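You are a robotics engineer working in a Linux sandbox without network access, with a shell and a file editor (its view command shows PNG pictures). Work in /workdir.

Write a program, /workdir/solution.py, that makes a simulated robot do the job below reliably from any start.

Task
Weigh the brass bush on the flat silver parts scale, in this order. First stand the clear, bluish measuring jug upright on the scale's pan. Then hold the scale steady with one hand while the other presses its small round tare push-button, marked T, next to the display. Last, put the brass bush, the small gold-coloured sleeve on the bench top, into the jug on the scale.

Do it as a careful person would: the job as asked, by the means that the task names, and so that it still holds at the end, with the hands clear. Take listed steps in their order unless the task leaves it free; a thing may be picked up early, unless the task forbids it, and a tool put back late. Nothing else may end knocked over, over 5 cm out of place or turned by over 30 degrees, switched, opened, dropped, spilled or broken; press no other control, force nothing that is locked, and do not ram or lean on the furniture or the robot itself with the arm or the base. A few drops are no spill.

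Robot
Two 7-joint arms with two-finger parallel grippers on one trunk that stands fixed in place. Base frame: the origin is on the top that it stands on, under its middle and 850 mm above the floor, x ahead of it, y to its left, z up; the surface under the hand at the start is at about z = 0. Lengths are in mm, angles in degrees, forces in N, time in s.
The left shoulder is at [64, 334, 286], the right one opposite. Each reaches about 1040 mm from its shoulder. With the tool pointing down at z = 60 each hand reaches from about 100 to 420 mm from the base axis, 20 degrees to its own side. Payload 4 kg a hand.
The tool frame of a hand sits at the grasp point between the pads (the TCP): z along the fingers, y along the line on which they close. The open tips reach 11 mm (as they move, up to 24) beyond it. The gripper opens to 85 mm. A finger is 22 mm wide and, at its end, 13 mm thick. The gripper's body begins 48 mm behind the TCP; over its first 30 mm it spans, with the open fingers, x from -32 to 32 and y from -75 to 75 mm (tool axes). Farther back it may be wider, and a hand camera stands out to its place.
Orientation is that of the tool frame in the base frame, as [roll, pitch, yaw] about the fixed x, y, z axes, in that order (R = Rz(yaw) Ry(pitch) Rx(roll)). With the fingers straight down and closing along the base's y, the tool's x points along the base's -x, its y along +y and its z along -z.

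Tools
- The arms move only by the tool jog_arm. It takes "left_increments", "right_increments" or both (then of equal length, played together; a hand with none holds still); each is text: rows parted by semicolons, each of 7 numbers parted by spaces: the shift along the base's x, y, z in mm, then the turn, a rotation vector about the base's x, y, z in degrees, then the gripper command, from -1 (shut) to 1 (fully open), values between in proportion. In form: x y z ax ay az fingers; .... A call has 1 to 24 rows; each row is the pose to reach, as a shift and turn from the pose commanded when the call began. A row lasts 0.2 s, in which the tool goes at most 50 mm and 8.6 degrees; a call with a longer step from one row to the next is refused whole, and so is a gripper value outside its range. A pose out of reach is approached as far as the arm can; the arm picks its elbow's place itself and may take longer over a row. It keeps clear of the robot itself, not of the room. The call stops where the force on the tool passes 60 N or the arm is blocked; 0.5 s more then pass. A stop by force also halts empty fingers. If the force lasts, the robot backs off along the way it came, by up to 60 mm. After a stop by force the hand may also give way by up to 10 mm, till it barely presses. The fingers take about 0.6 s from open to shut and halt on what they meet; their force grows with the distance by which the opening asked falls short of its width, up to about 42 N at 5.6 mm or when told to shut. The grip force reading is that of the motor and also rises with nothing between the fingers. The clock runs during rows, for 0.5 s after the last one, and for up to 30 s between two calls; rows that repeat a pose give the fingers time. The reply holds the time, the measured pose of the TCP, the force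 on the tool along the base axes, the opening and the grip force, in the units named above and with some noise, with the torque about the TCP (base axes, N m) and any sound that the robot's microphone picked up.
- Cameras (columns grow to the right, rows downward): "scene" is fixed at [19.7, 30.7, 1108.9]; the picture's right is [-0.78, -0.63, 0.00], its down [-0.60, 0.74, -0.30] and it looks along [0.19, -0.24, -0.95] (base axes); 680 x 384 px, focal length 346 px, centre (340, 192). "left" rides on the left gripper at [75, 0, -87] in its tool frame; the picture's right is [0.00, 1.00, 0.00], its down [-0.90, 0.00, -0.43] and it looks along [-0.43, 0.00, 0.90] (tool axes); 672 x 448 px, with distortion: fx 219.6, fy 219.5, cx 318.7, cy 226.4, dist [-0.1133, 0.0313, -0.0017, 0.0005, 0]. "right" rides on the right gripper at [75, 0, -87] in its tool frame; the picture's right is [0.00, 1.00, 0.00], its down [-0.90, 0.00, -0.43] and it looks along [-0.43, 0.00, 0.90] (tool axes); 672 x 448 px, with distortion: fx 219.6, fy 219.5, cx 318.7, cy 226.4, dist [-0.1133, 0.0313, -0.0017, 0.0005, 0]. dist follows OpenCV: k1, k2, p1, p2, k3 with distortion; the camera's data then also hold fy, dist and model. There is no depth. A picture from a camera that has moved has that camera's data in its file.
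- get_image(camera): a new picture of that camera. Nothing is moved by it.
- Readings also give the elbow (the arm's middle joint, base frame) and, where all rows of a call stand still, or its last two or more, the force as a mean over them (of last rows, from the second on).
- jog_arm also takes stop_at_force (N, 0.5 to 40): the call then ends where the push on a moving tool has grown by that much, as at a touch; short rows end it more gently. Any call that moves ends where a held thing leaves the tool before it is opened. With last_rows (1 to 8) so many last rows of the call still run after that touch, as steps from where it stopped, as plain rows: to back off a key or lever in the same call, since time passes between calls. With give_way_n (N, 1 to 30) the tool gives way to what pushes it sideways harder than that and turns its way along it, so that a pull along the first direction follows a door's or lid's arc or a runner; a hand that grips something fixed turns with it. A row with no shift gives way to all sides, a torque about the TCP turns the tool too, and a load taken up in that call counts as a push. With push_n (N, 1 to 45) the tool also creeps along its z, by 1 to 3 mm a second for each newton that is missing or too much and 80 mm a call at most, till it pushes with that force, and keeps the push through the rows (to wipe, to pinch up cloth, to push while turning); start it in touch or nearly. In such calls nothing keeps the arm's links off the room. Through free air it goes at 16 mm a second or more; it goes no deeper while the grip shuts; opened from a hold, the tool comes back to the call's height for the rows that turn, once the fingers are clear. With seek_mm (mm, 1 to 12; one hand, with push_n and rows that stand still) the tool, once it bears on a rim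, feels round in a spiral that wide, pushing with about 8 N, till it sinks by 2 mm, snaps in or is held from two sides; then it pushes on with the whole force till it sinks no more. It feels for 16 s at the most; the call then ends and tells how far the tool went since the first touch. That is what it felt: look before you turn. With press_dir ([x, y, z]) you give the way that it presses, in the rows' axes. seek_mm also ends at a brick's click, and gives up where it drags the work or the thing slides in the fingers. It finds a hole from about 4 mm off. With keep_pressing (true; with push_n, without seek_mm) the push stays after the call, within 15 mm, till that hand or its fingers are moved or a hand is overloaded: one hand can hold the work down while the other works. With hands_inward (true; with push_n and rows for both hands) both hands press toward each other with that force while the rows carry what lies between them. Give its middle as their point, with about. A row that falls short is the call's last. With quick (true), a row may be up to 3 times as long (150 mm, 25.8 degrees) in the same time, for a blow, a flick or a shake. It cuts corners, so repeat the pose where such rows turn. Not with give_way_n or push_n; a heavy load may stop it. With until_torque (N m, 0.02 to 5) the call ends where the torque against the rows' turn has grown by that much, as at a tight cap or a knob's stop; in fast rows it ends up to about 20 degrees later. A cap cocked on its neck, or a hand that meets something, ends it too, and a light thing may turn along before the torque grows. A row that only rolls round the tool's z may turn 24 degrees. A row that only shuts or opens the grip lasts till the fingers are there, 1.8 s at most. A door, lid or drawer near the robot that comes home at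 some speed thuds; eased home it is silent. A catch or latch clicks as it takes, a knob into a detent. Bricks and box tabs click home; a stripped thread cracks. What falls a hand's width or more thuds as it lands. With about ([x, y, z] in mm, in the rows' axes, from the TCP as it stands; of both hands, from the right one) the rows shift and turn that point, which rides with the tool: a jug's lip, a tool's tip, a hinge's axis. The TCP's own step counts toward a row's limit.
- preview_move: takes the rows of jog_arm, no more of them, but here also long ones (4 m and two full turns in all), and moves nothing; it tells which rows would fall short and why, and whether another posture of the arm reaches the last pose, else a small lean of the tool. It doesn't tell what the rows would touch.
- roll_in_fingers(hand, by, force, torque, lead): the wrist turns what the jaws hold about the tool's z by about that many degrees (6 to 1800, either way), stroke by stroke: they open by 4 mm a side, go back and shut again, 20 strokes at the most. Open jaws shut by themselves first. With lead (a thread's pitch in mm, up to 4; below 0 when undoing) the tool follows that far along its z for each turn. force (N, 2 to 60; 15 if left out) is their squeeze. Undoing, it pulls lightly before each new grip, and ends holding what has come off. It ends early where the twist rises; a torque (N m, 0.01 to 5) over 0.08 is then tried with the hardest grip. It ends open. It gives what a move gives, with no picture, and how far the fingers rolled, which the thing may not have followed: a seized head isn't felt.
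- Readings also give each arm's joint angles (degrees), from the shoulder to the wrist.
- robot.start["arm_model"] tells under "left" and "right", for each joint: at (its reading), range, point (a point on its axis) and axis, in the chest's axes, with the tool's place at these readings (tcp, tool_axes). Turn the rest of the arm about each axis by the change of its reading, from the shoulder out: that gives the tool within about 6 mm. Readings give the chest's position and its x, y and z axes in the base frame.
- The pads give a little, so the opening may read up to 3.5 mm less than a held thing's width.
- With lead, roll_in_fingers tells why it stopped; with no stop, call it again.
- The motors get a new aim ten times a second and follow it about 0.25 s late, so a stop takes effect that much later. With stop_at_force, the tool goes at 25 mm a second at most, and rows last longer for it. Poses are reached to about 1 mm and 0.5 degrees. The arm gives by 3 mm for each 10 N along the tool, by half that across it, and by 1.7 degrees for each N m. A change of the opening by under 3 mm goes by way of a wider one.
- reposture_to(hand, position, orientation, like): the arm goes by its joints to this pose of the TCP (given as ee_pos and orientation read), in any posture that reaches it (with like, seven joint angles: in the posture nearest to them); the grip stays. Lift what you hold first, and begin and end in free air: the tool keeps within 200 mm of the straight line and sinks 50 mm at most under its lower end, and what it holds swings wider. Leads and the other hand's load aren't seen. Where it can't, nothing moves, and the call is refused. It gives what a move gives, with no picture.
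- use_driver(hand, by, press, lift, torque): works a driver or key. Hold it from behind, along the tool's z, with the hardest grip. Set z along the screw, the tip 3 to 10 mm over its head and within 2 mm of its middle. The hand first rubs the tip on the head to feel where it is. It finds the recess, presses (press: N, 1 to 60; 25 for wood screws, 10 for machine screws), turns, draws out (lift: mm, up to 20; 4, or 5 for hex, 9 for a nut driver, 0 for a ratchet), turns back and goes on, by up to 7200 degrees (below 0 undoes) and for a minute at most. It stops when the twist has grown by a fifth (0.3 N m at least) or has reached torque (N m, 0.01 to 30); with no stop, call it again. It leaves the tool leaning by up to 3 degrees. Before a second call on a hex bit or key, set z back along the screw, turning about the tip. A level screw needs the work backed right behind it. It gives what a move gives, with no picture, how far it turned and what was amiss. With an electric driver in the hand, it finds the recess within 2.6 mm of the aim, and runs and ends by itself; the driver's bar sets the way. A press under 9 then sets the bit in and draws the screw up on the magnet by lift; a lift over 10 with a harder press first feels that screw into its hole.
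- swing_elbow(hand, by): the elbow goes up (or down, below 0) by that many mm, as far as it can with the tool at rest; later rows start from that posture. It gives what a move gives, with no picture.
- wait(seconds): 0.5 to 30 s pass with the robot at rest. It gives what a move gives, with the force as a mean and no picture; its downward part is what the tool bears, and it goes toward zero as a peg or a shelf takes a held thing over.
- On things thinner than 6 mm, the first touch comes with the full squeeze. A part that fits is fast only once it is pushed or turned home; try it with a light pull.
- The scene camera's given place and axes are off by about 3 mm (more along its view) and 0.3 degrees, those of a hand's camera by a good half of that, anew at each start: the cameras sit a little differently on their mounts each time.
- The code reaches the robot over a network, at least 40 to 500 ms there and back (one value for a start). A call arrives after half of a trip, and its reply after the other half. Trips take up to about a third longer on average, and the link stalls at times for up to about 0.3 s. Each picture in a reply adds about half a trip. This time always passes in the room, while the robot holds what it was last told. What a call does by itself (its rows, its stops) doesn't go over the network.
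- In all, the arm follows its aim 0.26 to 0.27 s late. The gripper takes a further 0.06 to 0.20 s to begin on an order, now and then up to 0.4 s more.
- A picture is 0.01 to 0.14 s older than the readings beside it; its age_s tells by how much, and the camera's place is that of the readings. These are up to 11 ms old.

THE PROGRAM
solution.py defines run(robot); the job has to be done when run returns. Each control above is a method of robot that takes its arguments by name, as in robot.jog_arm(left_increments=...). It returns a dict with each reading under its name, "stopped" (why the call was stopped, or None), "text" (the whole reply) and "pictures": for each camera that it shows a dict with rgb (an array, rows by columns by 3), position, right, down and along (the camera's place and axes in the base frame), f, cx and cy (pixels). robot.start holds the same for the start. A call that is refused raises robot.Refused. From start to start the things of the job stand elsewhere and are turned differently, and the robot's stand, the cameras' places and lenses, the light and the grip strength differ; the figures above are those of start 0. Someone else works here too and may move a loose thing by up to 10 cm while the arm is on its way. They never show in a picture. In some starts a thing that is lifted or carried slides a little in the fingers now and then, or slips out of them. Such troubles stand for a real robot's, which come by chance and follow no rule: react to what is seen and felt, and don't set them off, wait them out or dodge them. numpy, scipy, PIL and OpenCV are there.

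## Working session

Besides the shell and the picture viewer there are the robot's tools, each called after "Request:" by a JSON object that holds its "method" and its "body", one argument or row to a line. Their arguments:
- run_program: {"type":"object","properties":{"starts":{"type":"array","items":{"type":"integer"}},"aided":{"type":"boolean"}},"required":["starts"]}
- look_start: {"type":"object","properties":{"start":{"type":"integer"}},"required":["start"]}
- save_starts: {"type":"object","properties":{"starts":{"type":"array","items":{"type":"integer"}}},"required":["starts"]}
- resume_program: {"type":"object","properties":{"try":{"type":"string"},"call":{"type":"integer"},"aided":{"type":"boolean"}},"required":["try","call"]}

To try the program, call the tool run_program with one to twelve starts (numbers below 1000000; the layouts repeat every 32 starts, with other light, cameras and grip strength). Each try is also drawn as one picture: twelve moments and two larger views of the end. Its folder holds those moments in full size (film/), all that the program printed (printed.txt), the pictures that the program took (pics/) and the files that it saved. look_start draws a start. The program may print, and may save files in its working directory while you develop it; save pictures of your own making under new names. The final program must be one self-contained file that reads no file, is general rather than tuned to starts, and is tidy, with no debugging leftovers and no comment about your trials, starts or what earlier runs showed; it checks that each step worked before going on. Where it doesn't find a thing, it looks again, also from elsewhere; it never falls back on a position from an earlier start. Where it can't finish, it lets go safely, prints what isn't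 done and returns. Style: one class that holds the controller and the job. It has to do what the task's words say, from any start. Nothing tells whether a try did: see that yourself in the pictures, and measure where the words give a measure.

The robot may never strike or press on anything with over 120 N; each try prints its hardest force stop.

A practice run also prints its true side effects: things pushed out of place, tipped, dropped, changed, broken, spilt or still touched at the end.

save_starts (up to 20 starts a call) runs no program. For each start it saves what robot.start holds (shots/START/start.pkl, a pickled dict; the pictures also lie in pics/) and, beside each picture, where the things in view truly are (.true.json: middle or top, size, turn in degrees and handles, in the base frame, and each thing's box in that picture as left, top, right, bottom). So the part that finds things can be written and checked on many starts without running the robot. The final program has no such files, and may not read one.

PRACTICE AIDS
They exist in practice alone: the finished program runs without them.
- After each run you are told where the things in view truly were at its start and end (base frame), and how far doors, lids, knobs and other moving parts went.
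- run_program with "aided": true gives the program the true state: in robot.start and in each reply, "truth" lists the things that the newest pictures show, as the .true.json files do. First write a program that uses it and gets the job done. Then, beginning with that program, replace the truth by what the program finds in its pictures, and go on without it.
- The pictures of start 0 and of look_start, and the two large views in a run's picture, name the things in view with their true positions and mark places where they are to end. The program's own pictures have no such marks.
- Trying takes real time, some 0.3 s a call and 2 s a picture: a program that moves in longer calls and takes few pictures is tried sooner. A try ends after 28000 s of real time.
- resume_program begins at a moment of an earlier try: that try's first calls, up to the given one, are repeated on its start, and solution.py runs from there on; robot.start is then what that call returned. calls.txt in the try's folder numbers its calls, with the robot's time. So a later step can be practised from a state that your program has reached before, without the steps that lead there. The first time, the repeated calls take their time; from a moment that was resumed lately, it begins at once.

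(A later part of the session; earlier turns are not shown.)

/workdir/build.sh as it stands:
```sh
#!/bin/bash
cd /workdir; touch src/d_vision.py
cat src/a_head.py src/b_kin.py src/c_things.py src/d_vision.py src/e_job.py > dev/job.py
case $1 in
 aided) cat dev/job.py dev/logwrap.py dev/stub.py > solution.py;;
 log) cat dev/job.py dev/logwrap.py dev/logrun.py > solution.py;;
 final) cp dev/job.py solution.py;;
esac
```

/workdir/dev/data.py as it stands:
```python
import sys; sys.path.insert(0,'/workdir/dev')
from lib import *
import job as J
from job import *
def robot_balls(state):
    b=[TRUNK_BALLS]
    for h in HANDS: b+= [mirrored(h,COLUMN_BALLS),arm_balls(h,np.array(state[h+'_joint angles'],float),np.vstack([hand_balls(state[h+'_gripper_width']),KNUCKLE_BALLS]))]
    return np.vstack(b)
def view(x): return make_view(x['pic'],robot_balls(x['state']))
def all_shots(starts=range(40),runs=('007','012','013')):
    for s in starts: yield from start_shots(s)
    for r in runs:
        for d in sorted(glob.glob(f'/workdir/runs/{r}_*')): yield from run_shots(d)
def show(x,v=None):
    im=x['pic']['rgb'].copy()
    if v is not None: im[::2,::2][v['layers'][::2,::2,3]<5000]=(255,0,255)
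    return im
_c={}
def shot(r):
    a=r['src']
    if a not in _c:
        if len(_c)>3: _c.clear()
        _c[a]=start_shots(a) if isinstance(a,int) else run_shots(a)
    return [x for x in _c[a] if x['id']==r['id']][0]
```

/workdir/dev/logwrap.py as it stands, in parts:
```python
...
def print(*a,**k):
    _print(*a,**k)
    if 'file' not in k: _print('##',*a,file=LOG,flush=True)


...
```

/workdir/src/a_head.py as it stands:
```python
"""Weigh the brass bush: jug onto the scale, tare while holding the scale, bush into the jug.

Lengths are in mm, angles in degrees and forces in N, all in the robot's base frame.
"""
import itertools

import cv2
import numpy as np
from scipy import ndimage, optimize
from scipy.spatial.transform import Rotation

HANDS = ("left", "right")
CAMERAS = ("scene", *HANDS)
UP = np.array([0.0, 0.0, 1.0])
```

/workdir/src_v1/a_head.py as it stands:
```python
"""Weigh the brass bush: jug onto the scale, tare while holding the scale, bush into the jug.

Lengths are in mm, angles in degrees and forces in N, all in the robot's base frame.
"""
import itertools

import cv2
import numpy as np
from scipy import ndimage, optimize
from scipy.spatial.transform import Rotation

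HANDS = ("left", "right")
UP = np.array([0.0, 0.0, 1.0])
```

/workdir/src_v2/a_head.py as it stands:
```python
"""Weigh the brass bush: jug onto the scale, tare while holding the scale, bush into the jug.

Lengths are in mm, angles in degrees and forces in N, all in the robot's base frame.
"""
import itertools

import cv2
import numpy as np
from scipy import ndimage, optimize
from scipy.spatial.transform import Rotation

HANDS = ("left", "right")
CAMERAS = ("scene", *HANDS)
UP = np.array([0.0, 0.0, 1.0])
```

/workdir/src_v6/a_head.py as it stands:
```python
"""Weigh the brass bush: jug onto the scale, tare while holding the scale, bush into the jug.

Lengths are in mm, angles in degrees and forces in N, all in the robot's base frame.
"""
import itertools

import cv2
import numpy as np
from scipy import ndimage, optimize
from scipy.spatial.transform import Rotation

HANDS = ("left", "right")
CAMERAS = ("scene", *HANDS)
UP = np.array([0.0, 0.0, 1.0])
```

View /workdir/dev/b.png

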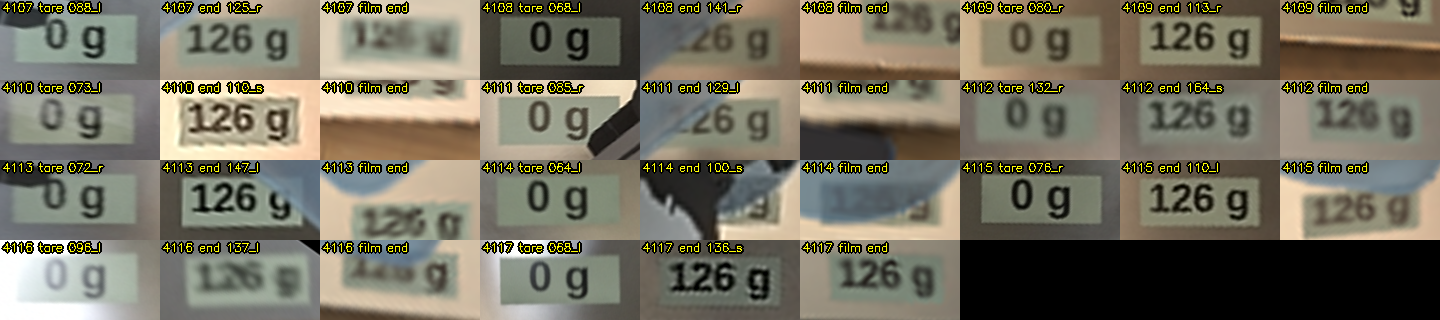

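View /workdir/dev/a.png

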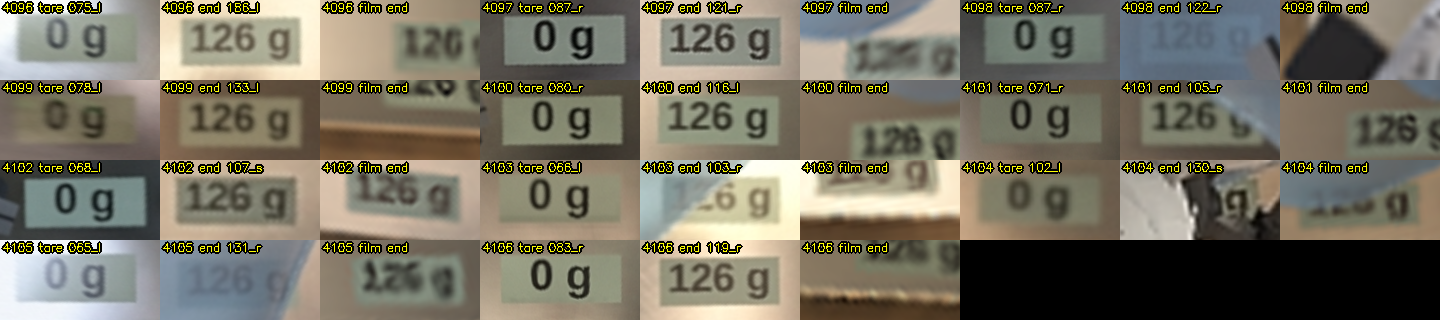

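Request:
{"method": "run_program", "body": {
  "starts": [4118,4119,4120,4121,4122,4123,4124,4125,4126,4127],
  "aided": false
}}

```text
start 4118: the program ran to its end; ended at 234 s after 131 calls; force stops 0; side effects: none; picture: runs/064_start4118/film.png
truly, at the start (base frame, mm): measuring jug middle [193.0, -25.0, 73.0], turned -132.0 degrees; parts scale pan top [269.0, -501.0, 18.0], turned 81.0 degrees; parts scale middle [287.0, -504.0, 9.0], turned 81.0 degrees; parts scale tare button middle [381.0, -463.0, 19.0], slid to -0.0 (shut 0.0, open 2.0); brass bush middle [249.0, -715.0, 16.0], turned -91.0 degrees; jug top [203.0, -14.0, 4.0], turned -132.0 degrees
truly, at the end (base frame, mm): measuring jug middle [252.0, -496.0, 91.0], turned 173.0 degrees; parts scale pan top [269.0, -501.0, 18.0], turned 81.0 degrees; parts scale middle [287.0, -504.0, 9.0], turned 81.0 degrees; parts scale tare button middle [381.0, -463.0, 19.0], slid to -0.0 (shut 0.0, open 2.0); brass bush middle [272.0, -488.0, 38.0], turned -112.0 degrees; jug top [267.0, -498.0, 22.0], turned 173.0 degrees
truly, parts that move: parts scale tare button slides from 0 (shut) to 2 (open) mm: -0 at the start, -0 to 1.3 on the way, -0 at the end; right bench drawer slides from 0 (shut) to 380 (open) mm: 0 at the start, 0 to 0 on the way, 0 at the end; left bench drawer slides from 0 (shut) to 380 (open) mm: 0 at the start, 0 to 0 on the way, 0 at the end
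Setback: the jug has slid down in the fingers.
Setback: the jug has slid down in the fingers.
Done.

start 4119: the program ran to its end; ended at 188 s after 90 calls; force stops 0; side effects: none; picture: runs/064_start4119/film.png
truly, at the start (base frame, mm): measuring jug middle [53.0, -205.0, 73.0], turned 0.0 degrees; parts scale pan top [254.0, -6.0, 18.0], turned -79.0 degrees; parts scale middle [236.0, -9.0, 9.0], turned -79.0 degrees; parts scale tare button middle [162.0, -79.0, 19.0], slid to -0.0 (shut 0.0, open 2.0); brass bush middle [166.0, 306.0, 16.0], turned 36.0 degrees; jug top [38.0, -205.0, 4.0], turned 0.0 degrees; spray degreaser trigger middle [607.0, 14.0, 225.0], turned to -0.0 degrees (shut 0.0, open 20.0); rubber stamp middle [480.0, 0.0, 39.0], turned -90.0 degrees; inspection card middle [380.0, 200.0, 1.0], turned -90.0 degrees; ten millimetre gauge block middle [490.0, 111.0, 5.0], turned -83.0 degrees; twenty millimetre gauge block middle [490.0, 159.0, 5.0], turned -87.0 degrees; spray degreaser middle [620.0, -20.0, 135.0], turned -70.0 degrees; thirty millimetre gauge block middle [490.0, 207.0, 5.0], turned -91.0 degrees; steel parts dish middle [410.0, -220.0, 21.0], turned -90.0 degrees; fifty millimetre gauge block middle [490.0, 255.0, 5.0], turned -95.0 degrees; washer middle [460.0, -350.0, 1.0], turned -90.0 degrees
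truly, at the end (base frame, mm): measuring jug middle [270.0, -2.0, 91.0], turned 12.0 degrees; parts scale pan top [254.0, -6.0, 18.0], turned -79.0 degrees; parts scale middle [236.0, -9.0, 9.0], turned -79.0 degrees; parts scale tare button middle [162.0, -79.0, 19.0], slid to -0.0 (shut 0.0, open 2.0); brass bush middle [252.0, -8.0, 38.0], turned -30.0 degrees; jug top [255.0, -5.0, 22.0], turned 12.0 degrees; orange blank middle [280.0, 460.0, 69.0], turned 30.0 degrees; lid middle [620.0, -570.0, 210.0], turned -90.0 degrees; green plug gauge middle [470.0, 440.0, 64.0], turned -90.0 degrees; red plug gauge middle [490.0, 340.0, 64.0], turned -90.0 degrees; washer middle [460.0, -418.0, 1.0], turned -90.0 degrees; washer middle [471.0, -384.0, 1.0], turned -90.0 degrees; orange blank middle [280.0, 720.0, 69.0], turned 70.0 degrees; sponge middle [485.0, -580.0, 16.0]; washer middle [460.0, -350.0, 1.0], turned -90.0 degrees; water bottle middle [620.0, -570.0, 107.0], turned -90.0 degrees
truly, parts that move: parts scale tare button slides from 0 (shut) to 2 (open) mm: -0 at the start, -0 to 1.5 on the way, -0 at the end; spray degreaser trigger turns from 0 (shut) to 20 (open) degrees: -0 at the start, -0 to -0 on the way, -0 at the end
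Done.

start 4120: the program ran to its end; ended at 233 s after 113 calls; force stops 0; side effects: none; picture: runs/064_start4120/film.png
truly, at the start (base frame, mm): measuring jug middle [274.0, -362.0, 73.0], turned -166.0 degrees; parts scale pan top [210.0, 109.0, 18.0], turned -114.0 degrees; parts scale middle [194.0, 116.0, 9.0], turned -114.0 degrees; parts scale tare button middle [93.0, 101.0, 19.0], slid to -0.0 (shut 0.0, open 2.0); brass bush middle [331.0, 375.0, 16.0], turned 129.0 degrees; jug top [288.0, -358.0, 4.0], turned -166.0 degrees; spray degreaser trigger middle [657.0, 64.0, 225.0], turned to -0.0 degrees (shut 0.0, open 20.0)
truly, at the end (base frame, mm): measuring jug middle [220.0, 101.0, 91.0], turned -63.0 degrees; parts scale pan top [210.0, 109.0, 18.0], turned -114.0 degrees; parts scale middle [194.0, 116.0, 9.0], turned -114.0 degrees; parts scale tare button middle [93.0, 101.0, 19.0], slid to -0.0 (shut 0.0, open 2.0); brass bush middle [213.0, 117.0, 38.0], turned -136.0 degrees; jug top [213.0, 114.0, 22.0], turned -63.0 degrees; orange blank middle [330.0, 510.0, 69.0], turned 30.0 degrees; lid middle [670.0, -520.0, 210.0], turned -90.0 degrees; green plug gauge middle [520.0, 490.0, 64.0], turned -90.0 degrees; red plug gauge middle [540.0, 390.0, 64.0], turned -90.0 degrees; microfibre cloth middle [342.0, -592.0, 3.0]; sponge middle [535.0, -530.0, 16.0]; washer middle [510.0, -368.0, 1.0], turned -90.0 degrees
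truly, parts that move: parts scale tare button slides from 0 (shut) to 2 (open) mm: -0 at the start, -0 to 1.6 on the way, -0 at the end; spray degreaser trigger turns from 0 (shut) to 20 (open) degrees: -0 at the start, -0 to -0 on the way, -0 at the end; left bench drawer slides from 0 (shut) to 380 (open) mm: 0 at the start, 0 to 0 on the way, 0 at the end
Setback: the bush slipped out of the right hand.
Done.

start 4121: the program ran to its end; ended at 253 s after 116 calls; force stops 0; side effects: none; picture: runs/064_start4121/film.png
truly, at the start (base frame, mm): measuring jug middle [224.0, -38.0, 73.0], turned 42.0 degrees; parts scale pan top [161.0, -570.0, 18.0], turned 89.0 degrees; parts scale middle [179.0, -570.0, 9.0], turned 89.0 degrees; parts scale tare button middle [266.0, -516.0, 19.0], slid to -0.0 (shut 0.0, open 2.0); brass bush middle [259.0, -428.0, 16.0], turned -57.0 degrees; jug top [213.0, -48.0, 4.0], turned 42.0 degrees
truly, at the end (base frame, mm): measuring jug middle [163.0, -567.0, 91.0], turned -108.0 degrees; parts scale middle [179.0, -570.0, 9.0], turned 89.0 degrees; parts scale tare button middle [266.0, -516.0, 19.0], slid to -0.0 (shut 0.0, open 2.0)
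truly, parts that move: parts scale tare button slides from 0 (shut) to 2 (open) mm: -0 at the start, -0 to 1.6 on the way, -0 at the end; right bench drawer slides from 0 (shut) to 380 (open) mm: 0 at the start, 0 to 0 on the way, 0 at the end
Setback: the jug met something on its way.
Setback: the jug has slid down in the fingers.
Done.

start 4122: the program ran to its end; ended at 215 s after 105 calls; force stops 0; side effects: none; picture: runs/064_start4122/film.png
truly, at the start (base frame, mm): measuring jug middle [276.0, 293.0, 73.0], turned -108.0 degrees; parts scale pan top [246.0, -110.0, 18.0], turned 127.0 degrees; parts scale middle [260.0, -99.0, 9.0], turned 127.0 degrees; parts scale tare button middle [295.0, -3.0, 19.0], slid to -0.0 (shut 0.0, open 2.0); brass bush middle [264.0, -387.0, 16.0], turned -73.0 degrees; jug top [281.0, 307.0, 4.0], turned -108.0 degrees
truly, at the end (base frame, mm): measuring jug middle [236.0, -117.0, 91.0], turned -142.0 degrees; parts scale pan top [246.0, -110.0, 18.0], turned 127.0 degrees; parts scale middle [260.0, -99.0, 9.0], turned 127.0 degrees; parts scale tare button middle [295.0, -3.0, 19.0], slid to -0.0 (shut 0.0, open 2.0); brass bush middle [246.0, -100.0, 38.0], turned -50.0 degrees; jug top [247.0, -108.0, 22.0], turned -142.0 degrees
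truly, parts that move: parts scale tare button slides from 0 (shut) to 2 (open) mm: -0 at the start, -0 to 1.7 on the way, -0 at the end; right bench drawer slides from 0 (shut) to 380 (open) mm: 0 at the start, 0 to 0 on the way, 0 at the end; left bench drawer slides from 0 (shut) to 380 (open) mm: 0 at the start, 0 to 0 on the way, 0 at the end
Setback: the jug is not where it was seen before.
Done.

start 4123: the program ran to its end; ended at 177 s after 89 calls; force stops 0; side effects: none; picture: runs/064_start4123/film.png
truly, at the start (base frame, mm): measuring jug middle [292.0, 178.0, 73.0], turned 74.0 degrees; parts scale pan top [266.0, -170.0, 18.0], turned 106.0 degrees; parts scale middle [283.0, -165.0, 9.0], turned 106.0 degrees; parts scale tare button middle [350.0, -88.0, 19.0], slid to -0.0 (shut 0.0, open 2.0); brass bush middle [200.0, -483.0, 16.0], turned -177.0 degrees; jug top [288.0, 164.0, 4.0], turned 74.0 degrees
truly, at the end (base frame, mm): measuring jug middle [247.0, -167.0, 91.0], turned 170.0 degrees; parts scale pan top [266.0, -170.0, 18.0], turned 106.0 degrees; parts scale middle [283.0, -165.0, 9.0], turned 106.0 degrees; parts scale tare button middle [350.0, -88.0, 19.0], slid to -0.0 (shut 0.0, open 2.0); brass bush middle [266.0, -160.0, 38.0], turned -172.0 degrees; jug top [262.0, -170.0, 22.0], turned 170.0 degrees
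truly, parts that move: parts scale tare button slides from 0 (shut) to 2 (open) mm: -0 at the start, -0 to 1.5 on the way, -0 at the end; right bench drawer slides from 0 (shut) to 380 (open) mm: 0 at the start, 0 to 0 on the way, 0 at the end; left bench drawer slides from 0 (shut) to 380 (open) mm: 0 at the start, 0 to 0 on the way, 0 at the end
Done.

start 4124: the program ran to its end; ended at 176 s after 92 calls; force stops 0; side effects: none; picture: runs/064_start4124/film.png
truly, at the start (base frame, mm): measuring jug middle [243.0, 66.0, 73.0], turned -4.0 degrees; parts scale pan top [415.0, 257.0, 18.0], turned -179.0 degrees; parts scale middle [414.0, 275.0, 9.0], turned -179.0 degrees; parts scale tare button middle [357.0, 359.0, 19.0], slid to -0.0 (shut 0.0, open 2.0); brass bush middle [445.0, 122.0, 16.0], turned 77.0 degrees; jug top [228.0, 67.0, 4.0], turned -4.0 degrees; spray degreaser trigger middle [414.0, -308.0, 225.0], turned to -0.0 degrees (shut 0.0, open 20.0); rubber stamp middle [400.0, -180.0, 39.0], turned 180.0 degrees; inspection card middle [600.0, -80.0, 1.0], turned 180.0 degrees; ten millimetre gauge block middle [511.0, -190.0, 5.0], turned -173.0 degrees
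truly, at the end (base frame, mm): measuring jug middle [408.0, 243.0, 91.0], turned -118.0 degrees; parts scale pan top [415.0, 257.0, 18.0], turned -179.0 degrees; parts scale middle [414.0, 275.0, 9.0], turned -179.0 degrees; parts scale tare button middle [357.0, 360.0, 19.0], slid to -0.0 (shut 0.0, open 2.0); brass bush middle [417.0, 258.0, 38.0], turned 103.0 degrees; jug top [414.0, 256.0, 22.0], turned -118.0 degrees; spray degreaser trigger middle [414.0, -308.0, 225.0], turned to -0.0 degrees (shut 0.0, open 20.0); spray degreaser middle [380.0, -320.0, 135.0], turned -160.0 degrees; nut middle [232.0, -316.0, 18.0], turned -174.0 degrees; washer middle [208.0, -335.0, 15.0], turned -165.0 degrees; nut middle [192.0, -322.0, 23.0], turned 141.0 degrees; wing nut middle [232.0, -284.0, 24.0], turned 113.0 degrees; nut middle [177.0, -328.0, 18.0], turned -83.0 degrees; bolt middle [202.0, -298.0, 23.0], turned 0.0 degrees; steel parts dish middle [200.0, -300.0, 21.0], turned 180.0 degrees; nut middle [208.0, -265.0, 18.0], turned 149.0 degrees
truly, parts that move: parts scale tare button slides from 0 (shut) to 2 (open) mm: -0 at the start, -0 to 1.6 on the way, -0 at the end; spray degreaser trigger turns from 0 (shut) to 20 (open) degrees: -0 at the start, -0 to -0 on the way, -0 at the end; left bench drawer slides from 0 (shut) to 380 (open) mm: 0 at the start, 0 to 0 on the way, 0 at the end
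Done.

start 4125: the program ran to its end; ended at 198 s after 88 calls; force stops 0; side effects: none; picture: runs/064_start4125/film.png
truly, at the start (base frame, mm): measuring jug middle [299.0, 103.0, 73.0], turned 109.0 degrees; parts scale pan top [272.0, -151.0, 18.0], turned 99.0 degrees; parts scale middle [290.0, -148.0, 9.0], turned 99.0 degrees; parts scale tare button middle [366.0, -80.0, 19.0], slid to -0.0 (shut 0.0, open 2.0); brass bush middle [89.0, -143.0, 16.0], turned 35.0 degrees; jug top [304.0, 89.0, 4.0], turned 109.0 degrees
truly, at the end (base frame, mm): measuring jug middle [257.0, -147.0, 91.0], turned 158.0 degrees; parts scale pan top [272.0, -151.0, 18.0], turned 99.0 degrees; parts scale middle [290.0, -148.0, 9.0], turned 99.0 degrees; parts scale tare button middle [366.0, -80.0, 19.0], slid to -0.0 (shut 0.0, open 2.0); brass bush middle [276.0, -148.0, 38.0], turned 127.0 degrees; jug top [271.0, -153.0, 22.0], turned 158.0 degrees
truly, parts that move: parts scale tare button slides from 0 (shut) to 2 (open) mm: -0 at the start, -0 to 1.7 on the way, -0 at the end; left bench drawer slides from 0 (shut) to 380 (open) mm: 0 at the start, 0 to 0 on the way, 0 at the end
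Done.

start 4126: the program ran to its end; ended at 353 s after 159 calls; force stops 0; side effects: none; picture: runs/064_start4126/film.png
truly, at the start (base frame, mm): measuring jug middle [130.0, -545.0, 73.0], turned 116.0 degrees; parts scale pan top [222.0, -141.0, 18.0], turned -76.0 degrees; parts scale middle [205.0, -145.0, 9.0], turned -76.0 degrees; parts scale tare button middle [135.0, -219.0, 19.0], slid to -0.0 (shut 0.0, open 2.0); brass bush middle [102.0, 180.0, 16.0], turned 8.0 degrees; jug top [136.0, -558.0, 4.0], turned 116.0 degrees; spray degreaser trigger middle [657.0, -136.0, 225.0], turned to -0.0 degrees (shut 0.0, open 20.0); spray degreaser middle [670.0, -170.0, 135.0], turned -70.0 degrees; twenty millimetre gauge block middle [540.0, 9.0, 5.0], turned -87.0 degrees; rubber stamp middle [530.0, -150.0, 39.0], turned -90.0 degrees; inspection card middle [430.0, 50.0, 1.0], turned -90.0 degrees; ten millimetre gauge block middle [540.0, -39.0, 5.0], turned -83.0 degrees; thirty millimetre gauge block middle [540.0, 57.0, 5.0], turned -91.0 degrees; fifty millimetre gauge block middle [540.0, 105.0, 5.0], turned -95.0 degrees; red plug gauge middle [540.0, 190.0, 64.0], turned -90.0 degrees
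truly, at the end (base frame, mm): measuring jug middle [233.0, -146.0, 91.0], turned -20.0 degrees; parts scale pan top [222.0, -141.0, 18.0], turned -76.0 degrees; parts scale middle [205.0, -145.0, 9.0], turned -76.0 degrees; parts scale tare button middle [135.0, -219.0, 19.0], slid to -0.0 (shut 0.0, open 2.0); brass bush middle [213.0, -146.0, 38.0], turned 97.0 degrees; jug top [219.0, -141.0, 22.0], turned -20.0 degrees; orange blank middle [330.0, 570.0, 69.0], turned 70.0 degrees; orange blank middle [330.0, 310.0, 69.0], turned 30.0 degrees; orange blank middle [522.0, 582.0, 73.0], turned -10.0 degrees; steel parts dish middle [460.0, -370.0, 21.0], turned -90.0 degrees; washer middle [510.0, -500.0, 1.0], turned -90.0 degrees; green plug gauge middle [520.0, 290.0, 64.0], turned -90.0 degrees; washer middle [521.0, -534.0, 1.0], turned -90.0 degrees; washer middle [510.0, -568.0, 1.0], turned -90.0 degrees; orange blank middle [655.0, 455.0, 73.0], turned -50.0 degrees
truly, parts that move: parts scale tare button slides from 0 (shut) to 2 (open) mm: -0 at the start, -0 to 1.6 on the way, -0 at the end; spray degreaser trigger turns from 0 (shut) to 20 (open) degrees: -0 at the start, -0 to -0 on the way, -0 at the end; right bench drawer slides from 0 (shut) to 380 (open) mm: 0 at the start, 0 to 0 on the way, 0 at the end
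Setback: the bush slipped out of the right hand.
Setback: the bush slipped out of the right hand.
Setback: the bush slipped out of the right hand.
Done.

start 4127: the program ran to its end; ended at 184 s after 97 calls; force stops 0; side effects: none; picture: runs/064_start4127/film.png
truly, at the start (base frame, mm): measuring jug middle [244.0, 201.0, 73.0], turned -44.0 degrees; parts scale pan top [199.0, -117.0, 18.0], turned 78.0 degrees; parts scale middle [217.0, -121.0, 9.0], turned 78.0 degrees; parts scale tare button middle [312.0, -85.0, 19.0], slid to -0.0 (shut 0.0, open 2.0); brass bush middle [-107.0, -470.0, 16.0], turned 71.0 degrees; jug top [234.0, 211.0, 4.0], turned -44.0 degrees
truly, at the end (base frame, mm): measuring jug middle [190.0, -124.0, 91.0], turned -155.0 degrees; parts scale pan top [199.0, -117.0, 18.0], turned 78.0 degrees; parts scale middle [217.0, -121.0, 9.0], turned 78.0 degrees; parts scale tare button middle [312.0, -85.0, 19.0], slid to -0.0 (shut 0.0, open 2.0); brass bush middle [209.0, -128.0, 38.0], turned 129.0 degrees; jug top [204.0, -118.0, 22.0], turned -155.0 degrees
truly, parts that move: parts scale tare button slides from 0 (shut) to 2 (open) mm: -0 at the start, -0 to 1.6 on the way, -0 at the end; right bench drawer slides from 0 (shut) to 380 (open) mm: 0 at the start, 0 to 0 on the way, 0 at the end
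Done.
```

View /workdir/runs/064_start4121/film.png

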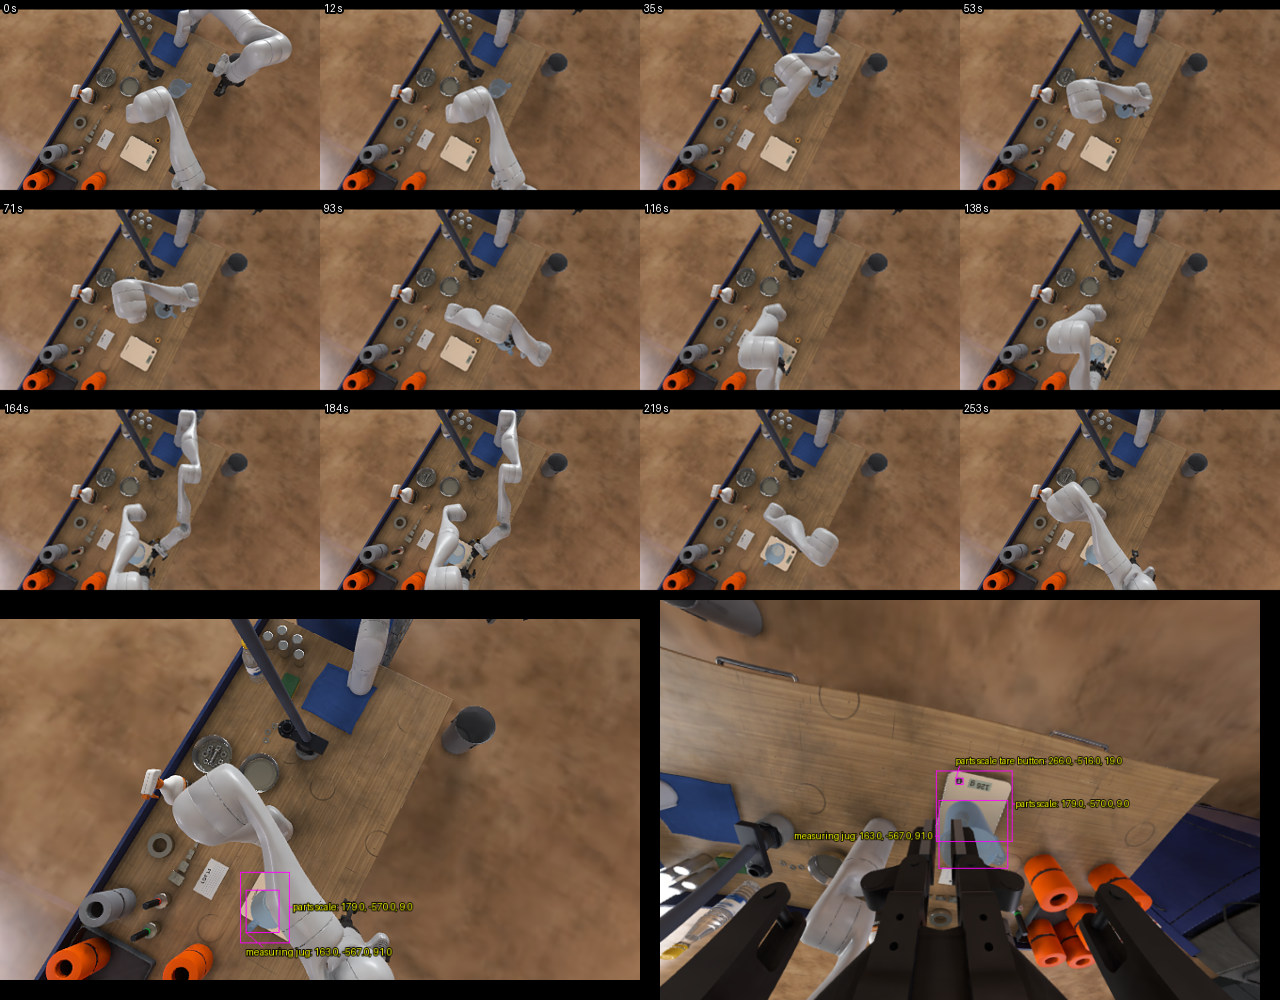

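```bash
cd /workdir/dev; export OMP_NUM_THREADS=1 OPENBLAS_NUM_THREADS=1; python3 disp2.py 064 4118:287,-504,81 4119:236,-9,-79 4120:194,116,-114 4121:179,-570,89 4122:260,-99,127 4123:283,-165,106 4124:414,275,-179 4125:290,-148,99 4126:205,-145,-76 4127:217,-121,78; cd ..; python3 - <<'E'
import cv2,glob,numpy as np
F=sorted(glob.glob('runs/064_start4121/pics/*right.png'))[1:]
print(len(F))
T=[]
for f in F[:20]:
    t=cv2.resize(cv2.imread(f),(384,256),interpolation=cv2.INTER_AREA); cv2.putText(t,f.split('/')[-1],(4,16),0,0.55,(255,255,255),2); T.append(t)
while len(T)%4: T.append(0*T[0])
cv2.imwrite('dev/b.png',np.vstack([np.hstack(T[i:i+4]) for i in range(0,len(T),4)]))
E
```

```text
20
```

View /workdir/dev/a.png

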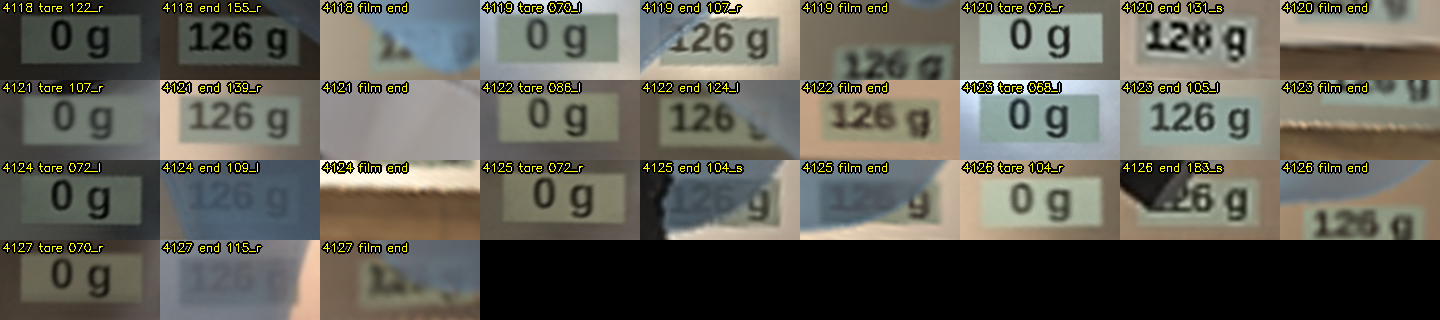

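View /workdir/dev/b.png

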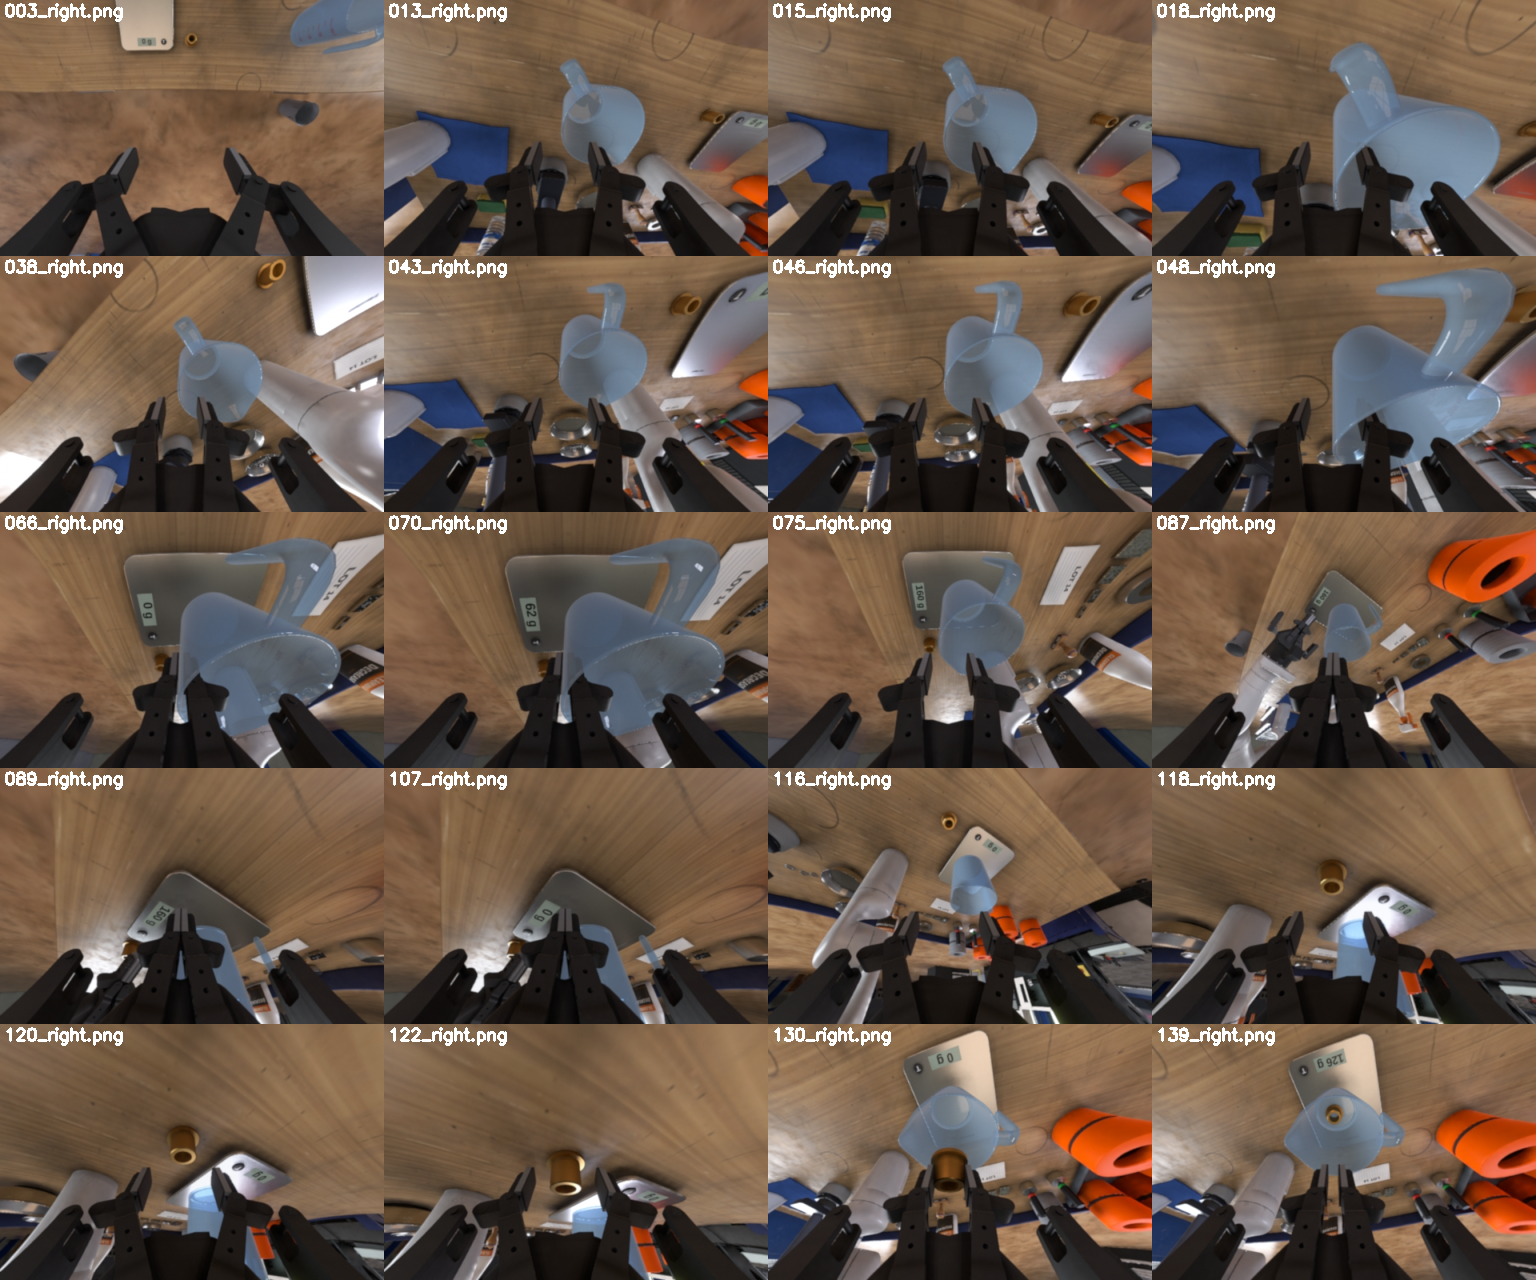

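```bash
cd /workdir && md5sum solution.py dev/final_d.py runs/064_start4127/solution.py runs/058_start4096/solution.py && wc -l solution.py && grep -n "open(\|pickle\|truth\|print(\|^class \|^import\|^from" solution.py; grep -n "#" solution.py | grep -v -- "-----"; python3 - <<'E'
import re,ast
s=open('/workdir/solution.py').read(); t=ast.parse(s)
names={n.name for n in ast.walk(t) if isinstance(n,ast.FunctionDef)}|{n.id for n in ast.walk(t) if isinstance(n,ast.Name) and n.id.isupper()}
print('unused:',[n for n in names if len(re.findall(r'\b'+n+r'\b',s))<2 and n!='__init__'])
E
cat runs/058_*/printed.txt runs/063_*/printed.txt runs/064_*/printed.txt | sed 's/left\|right/a/' | sort | uniq -c; grep -l "slipped" runs/0{58,63,64}_*/printed.txt | wc -l; grep -l "slid down" runs/0{58,63,64}_*/printed.txt | wc -l
```

```text
0c220631b83f9d50118be4816ef6e0ab  solution.py
0c220631b83f9d50118be4816ef6e0ab  dev/final_d.py
0c220631b83f9d50118be4816ef6e0ab  runs/064_start4127/solution.py
0c220631b83f9d50118be4816ef6e0ab  runs/058_start4096/solution.py
1554 solution.py
5:import itertools
7:import cv2
8:import numpy as np
9:from scipy import ndimage, optimize
10:from scipy.spatial.transform import Rotation
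712:class BushWeigher:
1536:            print(f"Setback: {trouble}.")
1550:        print("Not done: " + ", ".join(undone) + "." if undone else "Done.")
17:# The left arm, stretched upward; the right arm is its mirror image.
29:# Balls that cover an arm: link, then x, y, z and radius in that link's frame.
36:# Balls that cover the gripper's body and its cameras, in the tool frame.
245:# A thing's place is x, y, z of the middle of its foot and its yaw.
250:# A hold must stay off the pan, or its force is tared too: beside the display or on the rear rim.
253:# The jug's yaw points along its handle; the spout is opposite.
265:# Cones with about the bush's silhouette: height of the foot, radius there and at the top, length.
268:# Upright cones that enclose a thing: x, y, top, radius there and taper, in its own frame.
275:# Cells of the space over the bench, up to the height that other things on it may have.
876:        for _ in range(2):  # The first move after a slip is cut short.
1130:                path = path[np.argmax((gap > 3) | (gap < gap[0] - 3)):]  # A tight spot may be left.
1390:        self.wait(2.0)  # The scale takes its zero a moment after the button is let go.
1461:        drawn_back = self.pose(hand)  # Away from what the bush may lie against.
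unused: []
     32 Done.
      2 Setback: the bush is not where it was seen before.
      3 Setback: the bush sits badly between the fingers.
     11 Setback: the bush slipped out of the a hand.
      5 Setback: the jug has slid down in the fingers.
      9 Setback: the jug is not where it was seen before.
      1 Setback: the jug met something on its way.
8
4
```

```bash
cd /workdir && grep -n "optimize" solution.py; python3 - <<'E'
import ast,re
s=open('/workdir/solution.py').read(); t=ast.parse(s)
for f in ast.walk(t):
    if isinstance(f,ast.FunctionDef):
        st={n.id for n in ast.walk(f) if isinstance(n,ast.Name) and isinstance(n.ctx,ast.Store)}|{a.arg for a in f.args.args}
        ld={n.id for n in ast.walk(f) if isinstance(n,ast.Name) and isinstance(n.ctx,ast.Load)}
        u=st-ld-{'_','self'}
        if u: print(f.name,u)
at={n.attr for n in ast.walk(t) if isinstance(n,ast.Attribute) and isinstance(n.ctx,ast.Store)}-{n.attr for n in ast.walk(t) if isinstance(n,ast.Attribute) and isinstance(n.ctx,ast.Load)}
print('attrs never read',at)
E
```

```text
9:from scipy import ndimage, optimize
attrs never read set()
```

```bash
cd /workdir && sed -i 's/from scipy import ndimage, optimize/from scipy import ndimage/' src/a_head.py && ./build.sh final && diff solution.py dev/final_d.py; cp solution.py dev/final_e.py; md5sum solution.py
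```

```text
9c9
< from scipy import ndimage
---
> from scipy import ndimage, optimize
881e2ed0022adb9d8e3212ee118aaad0  solution.py
```

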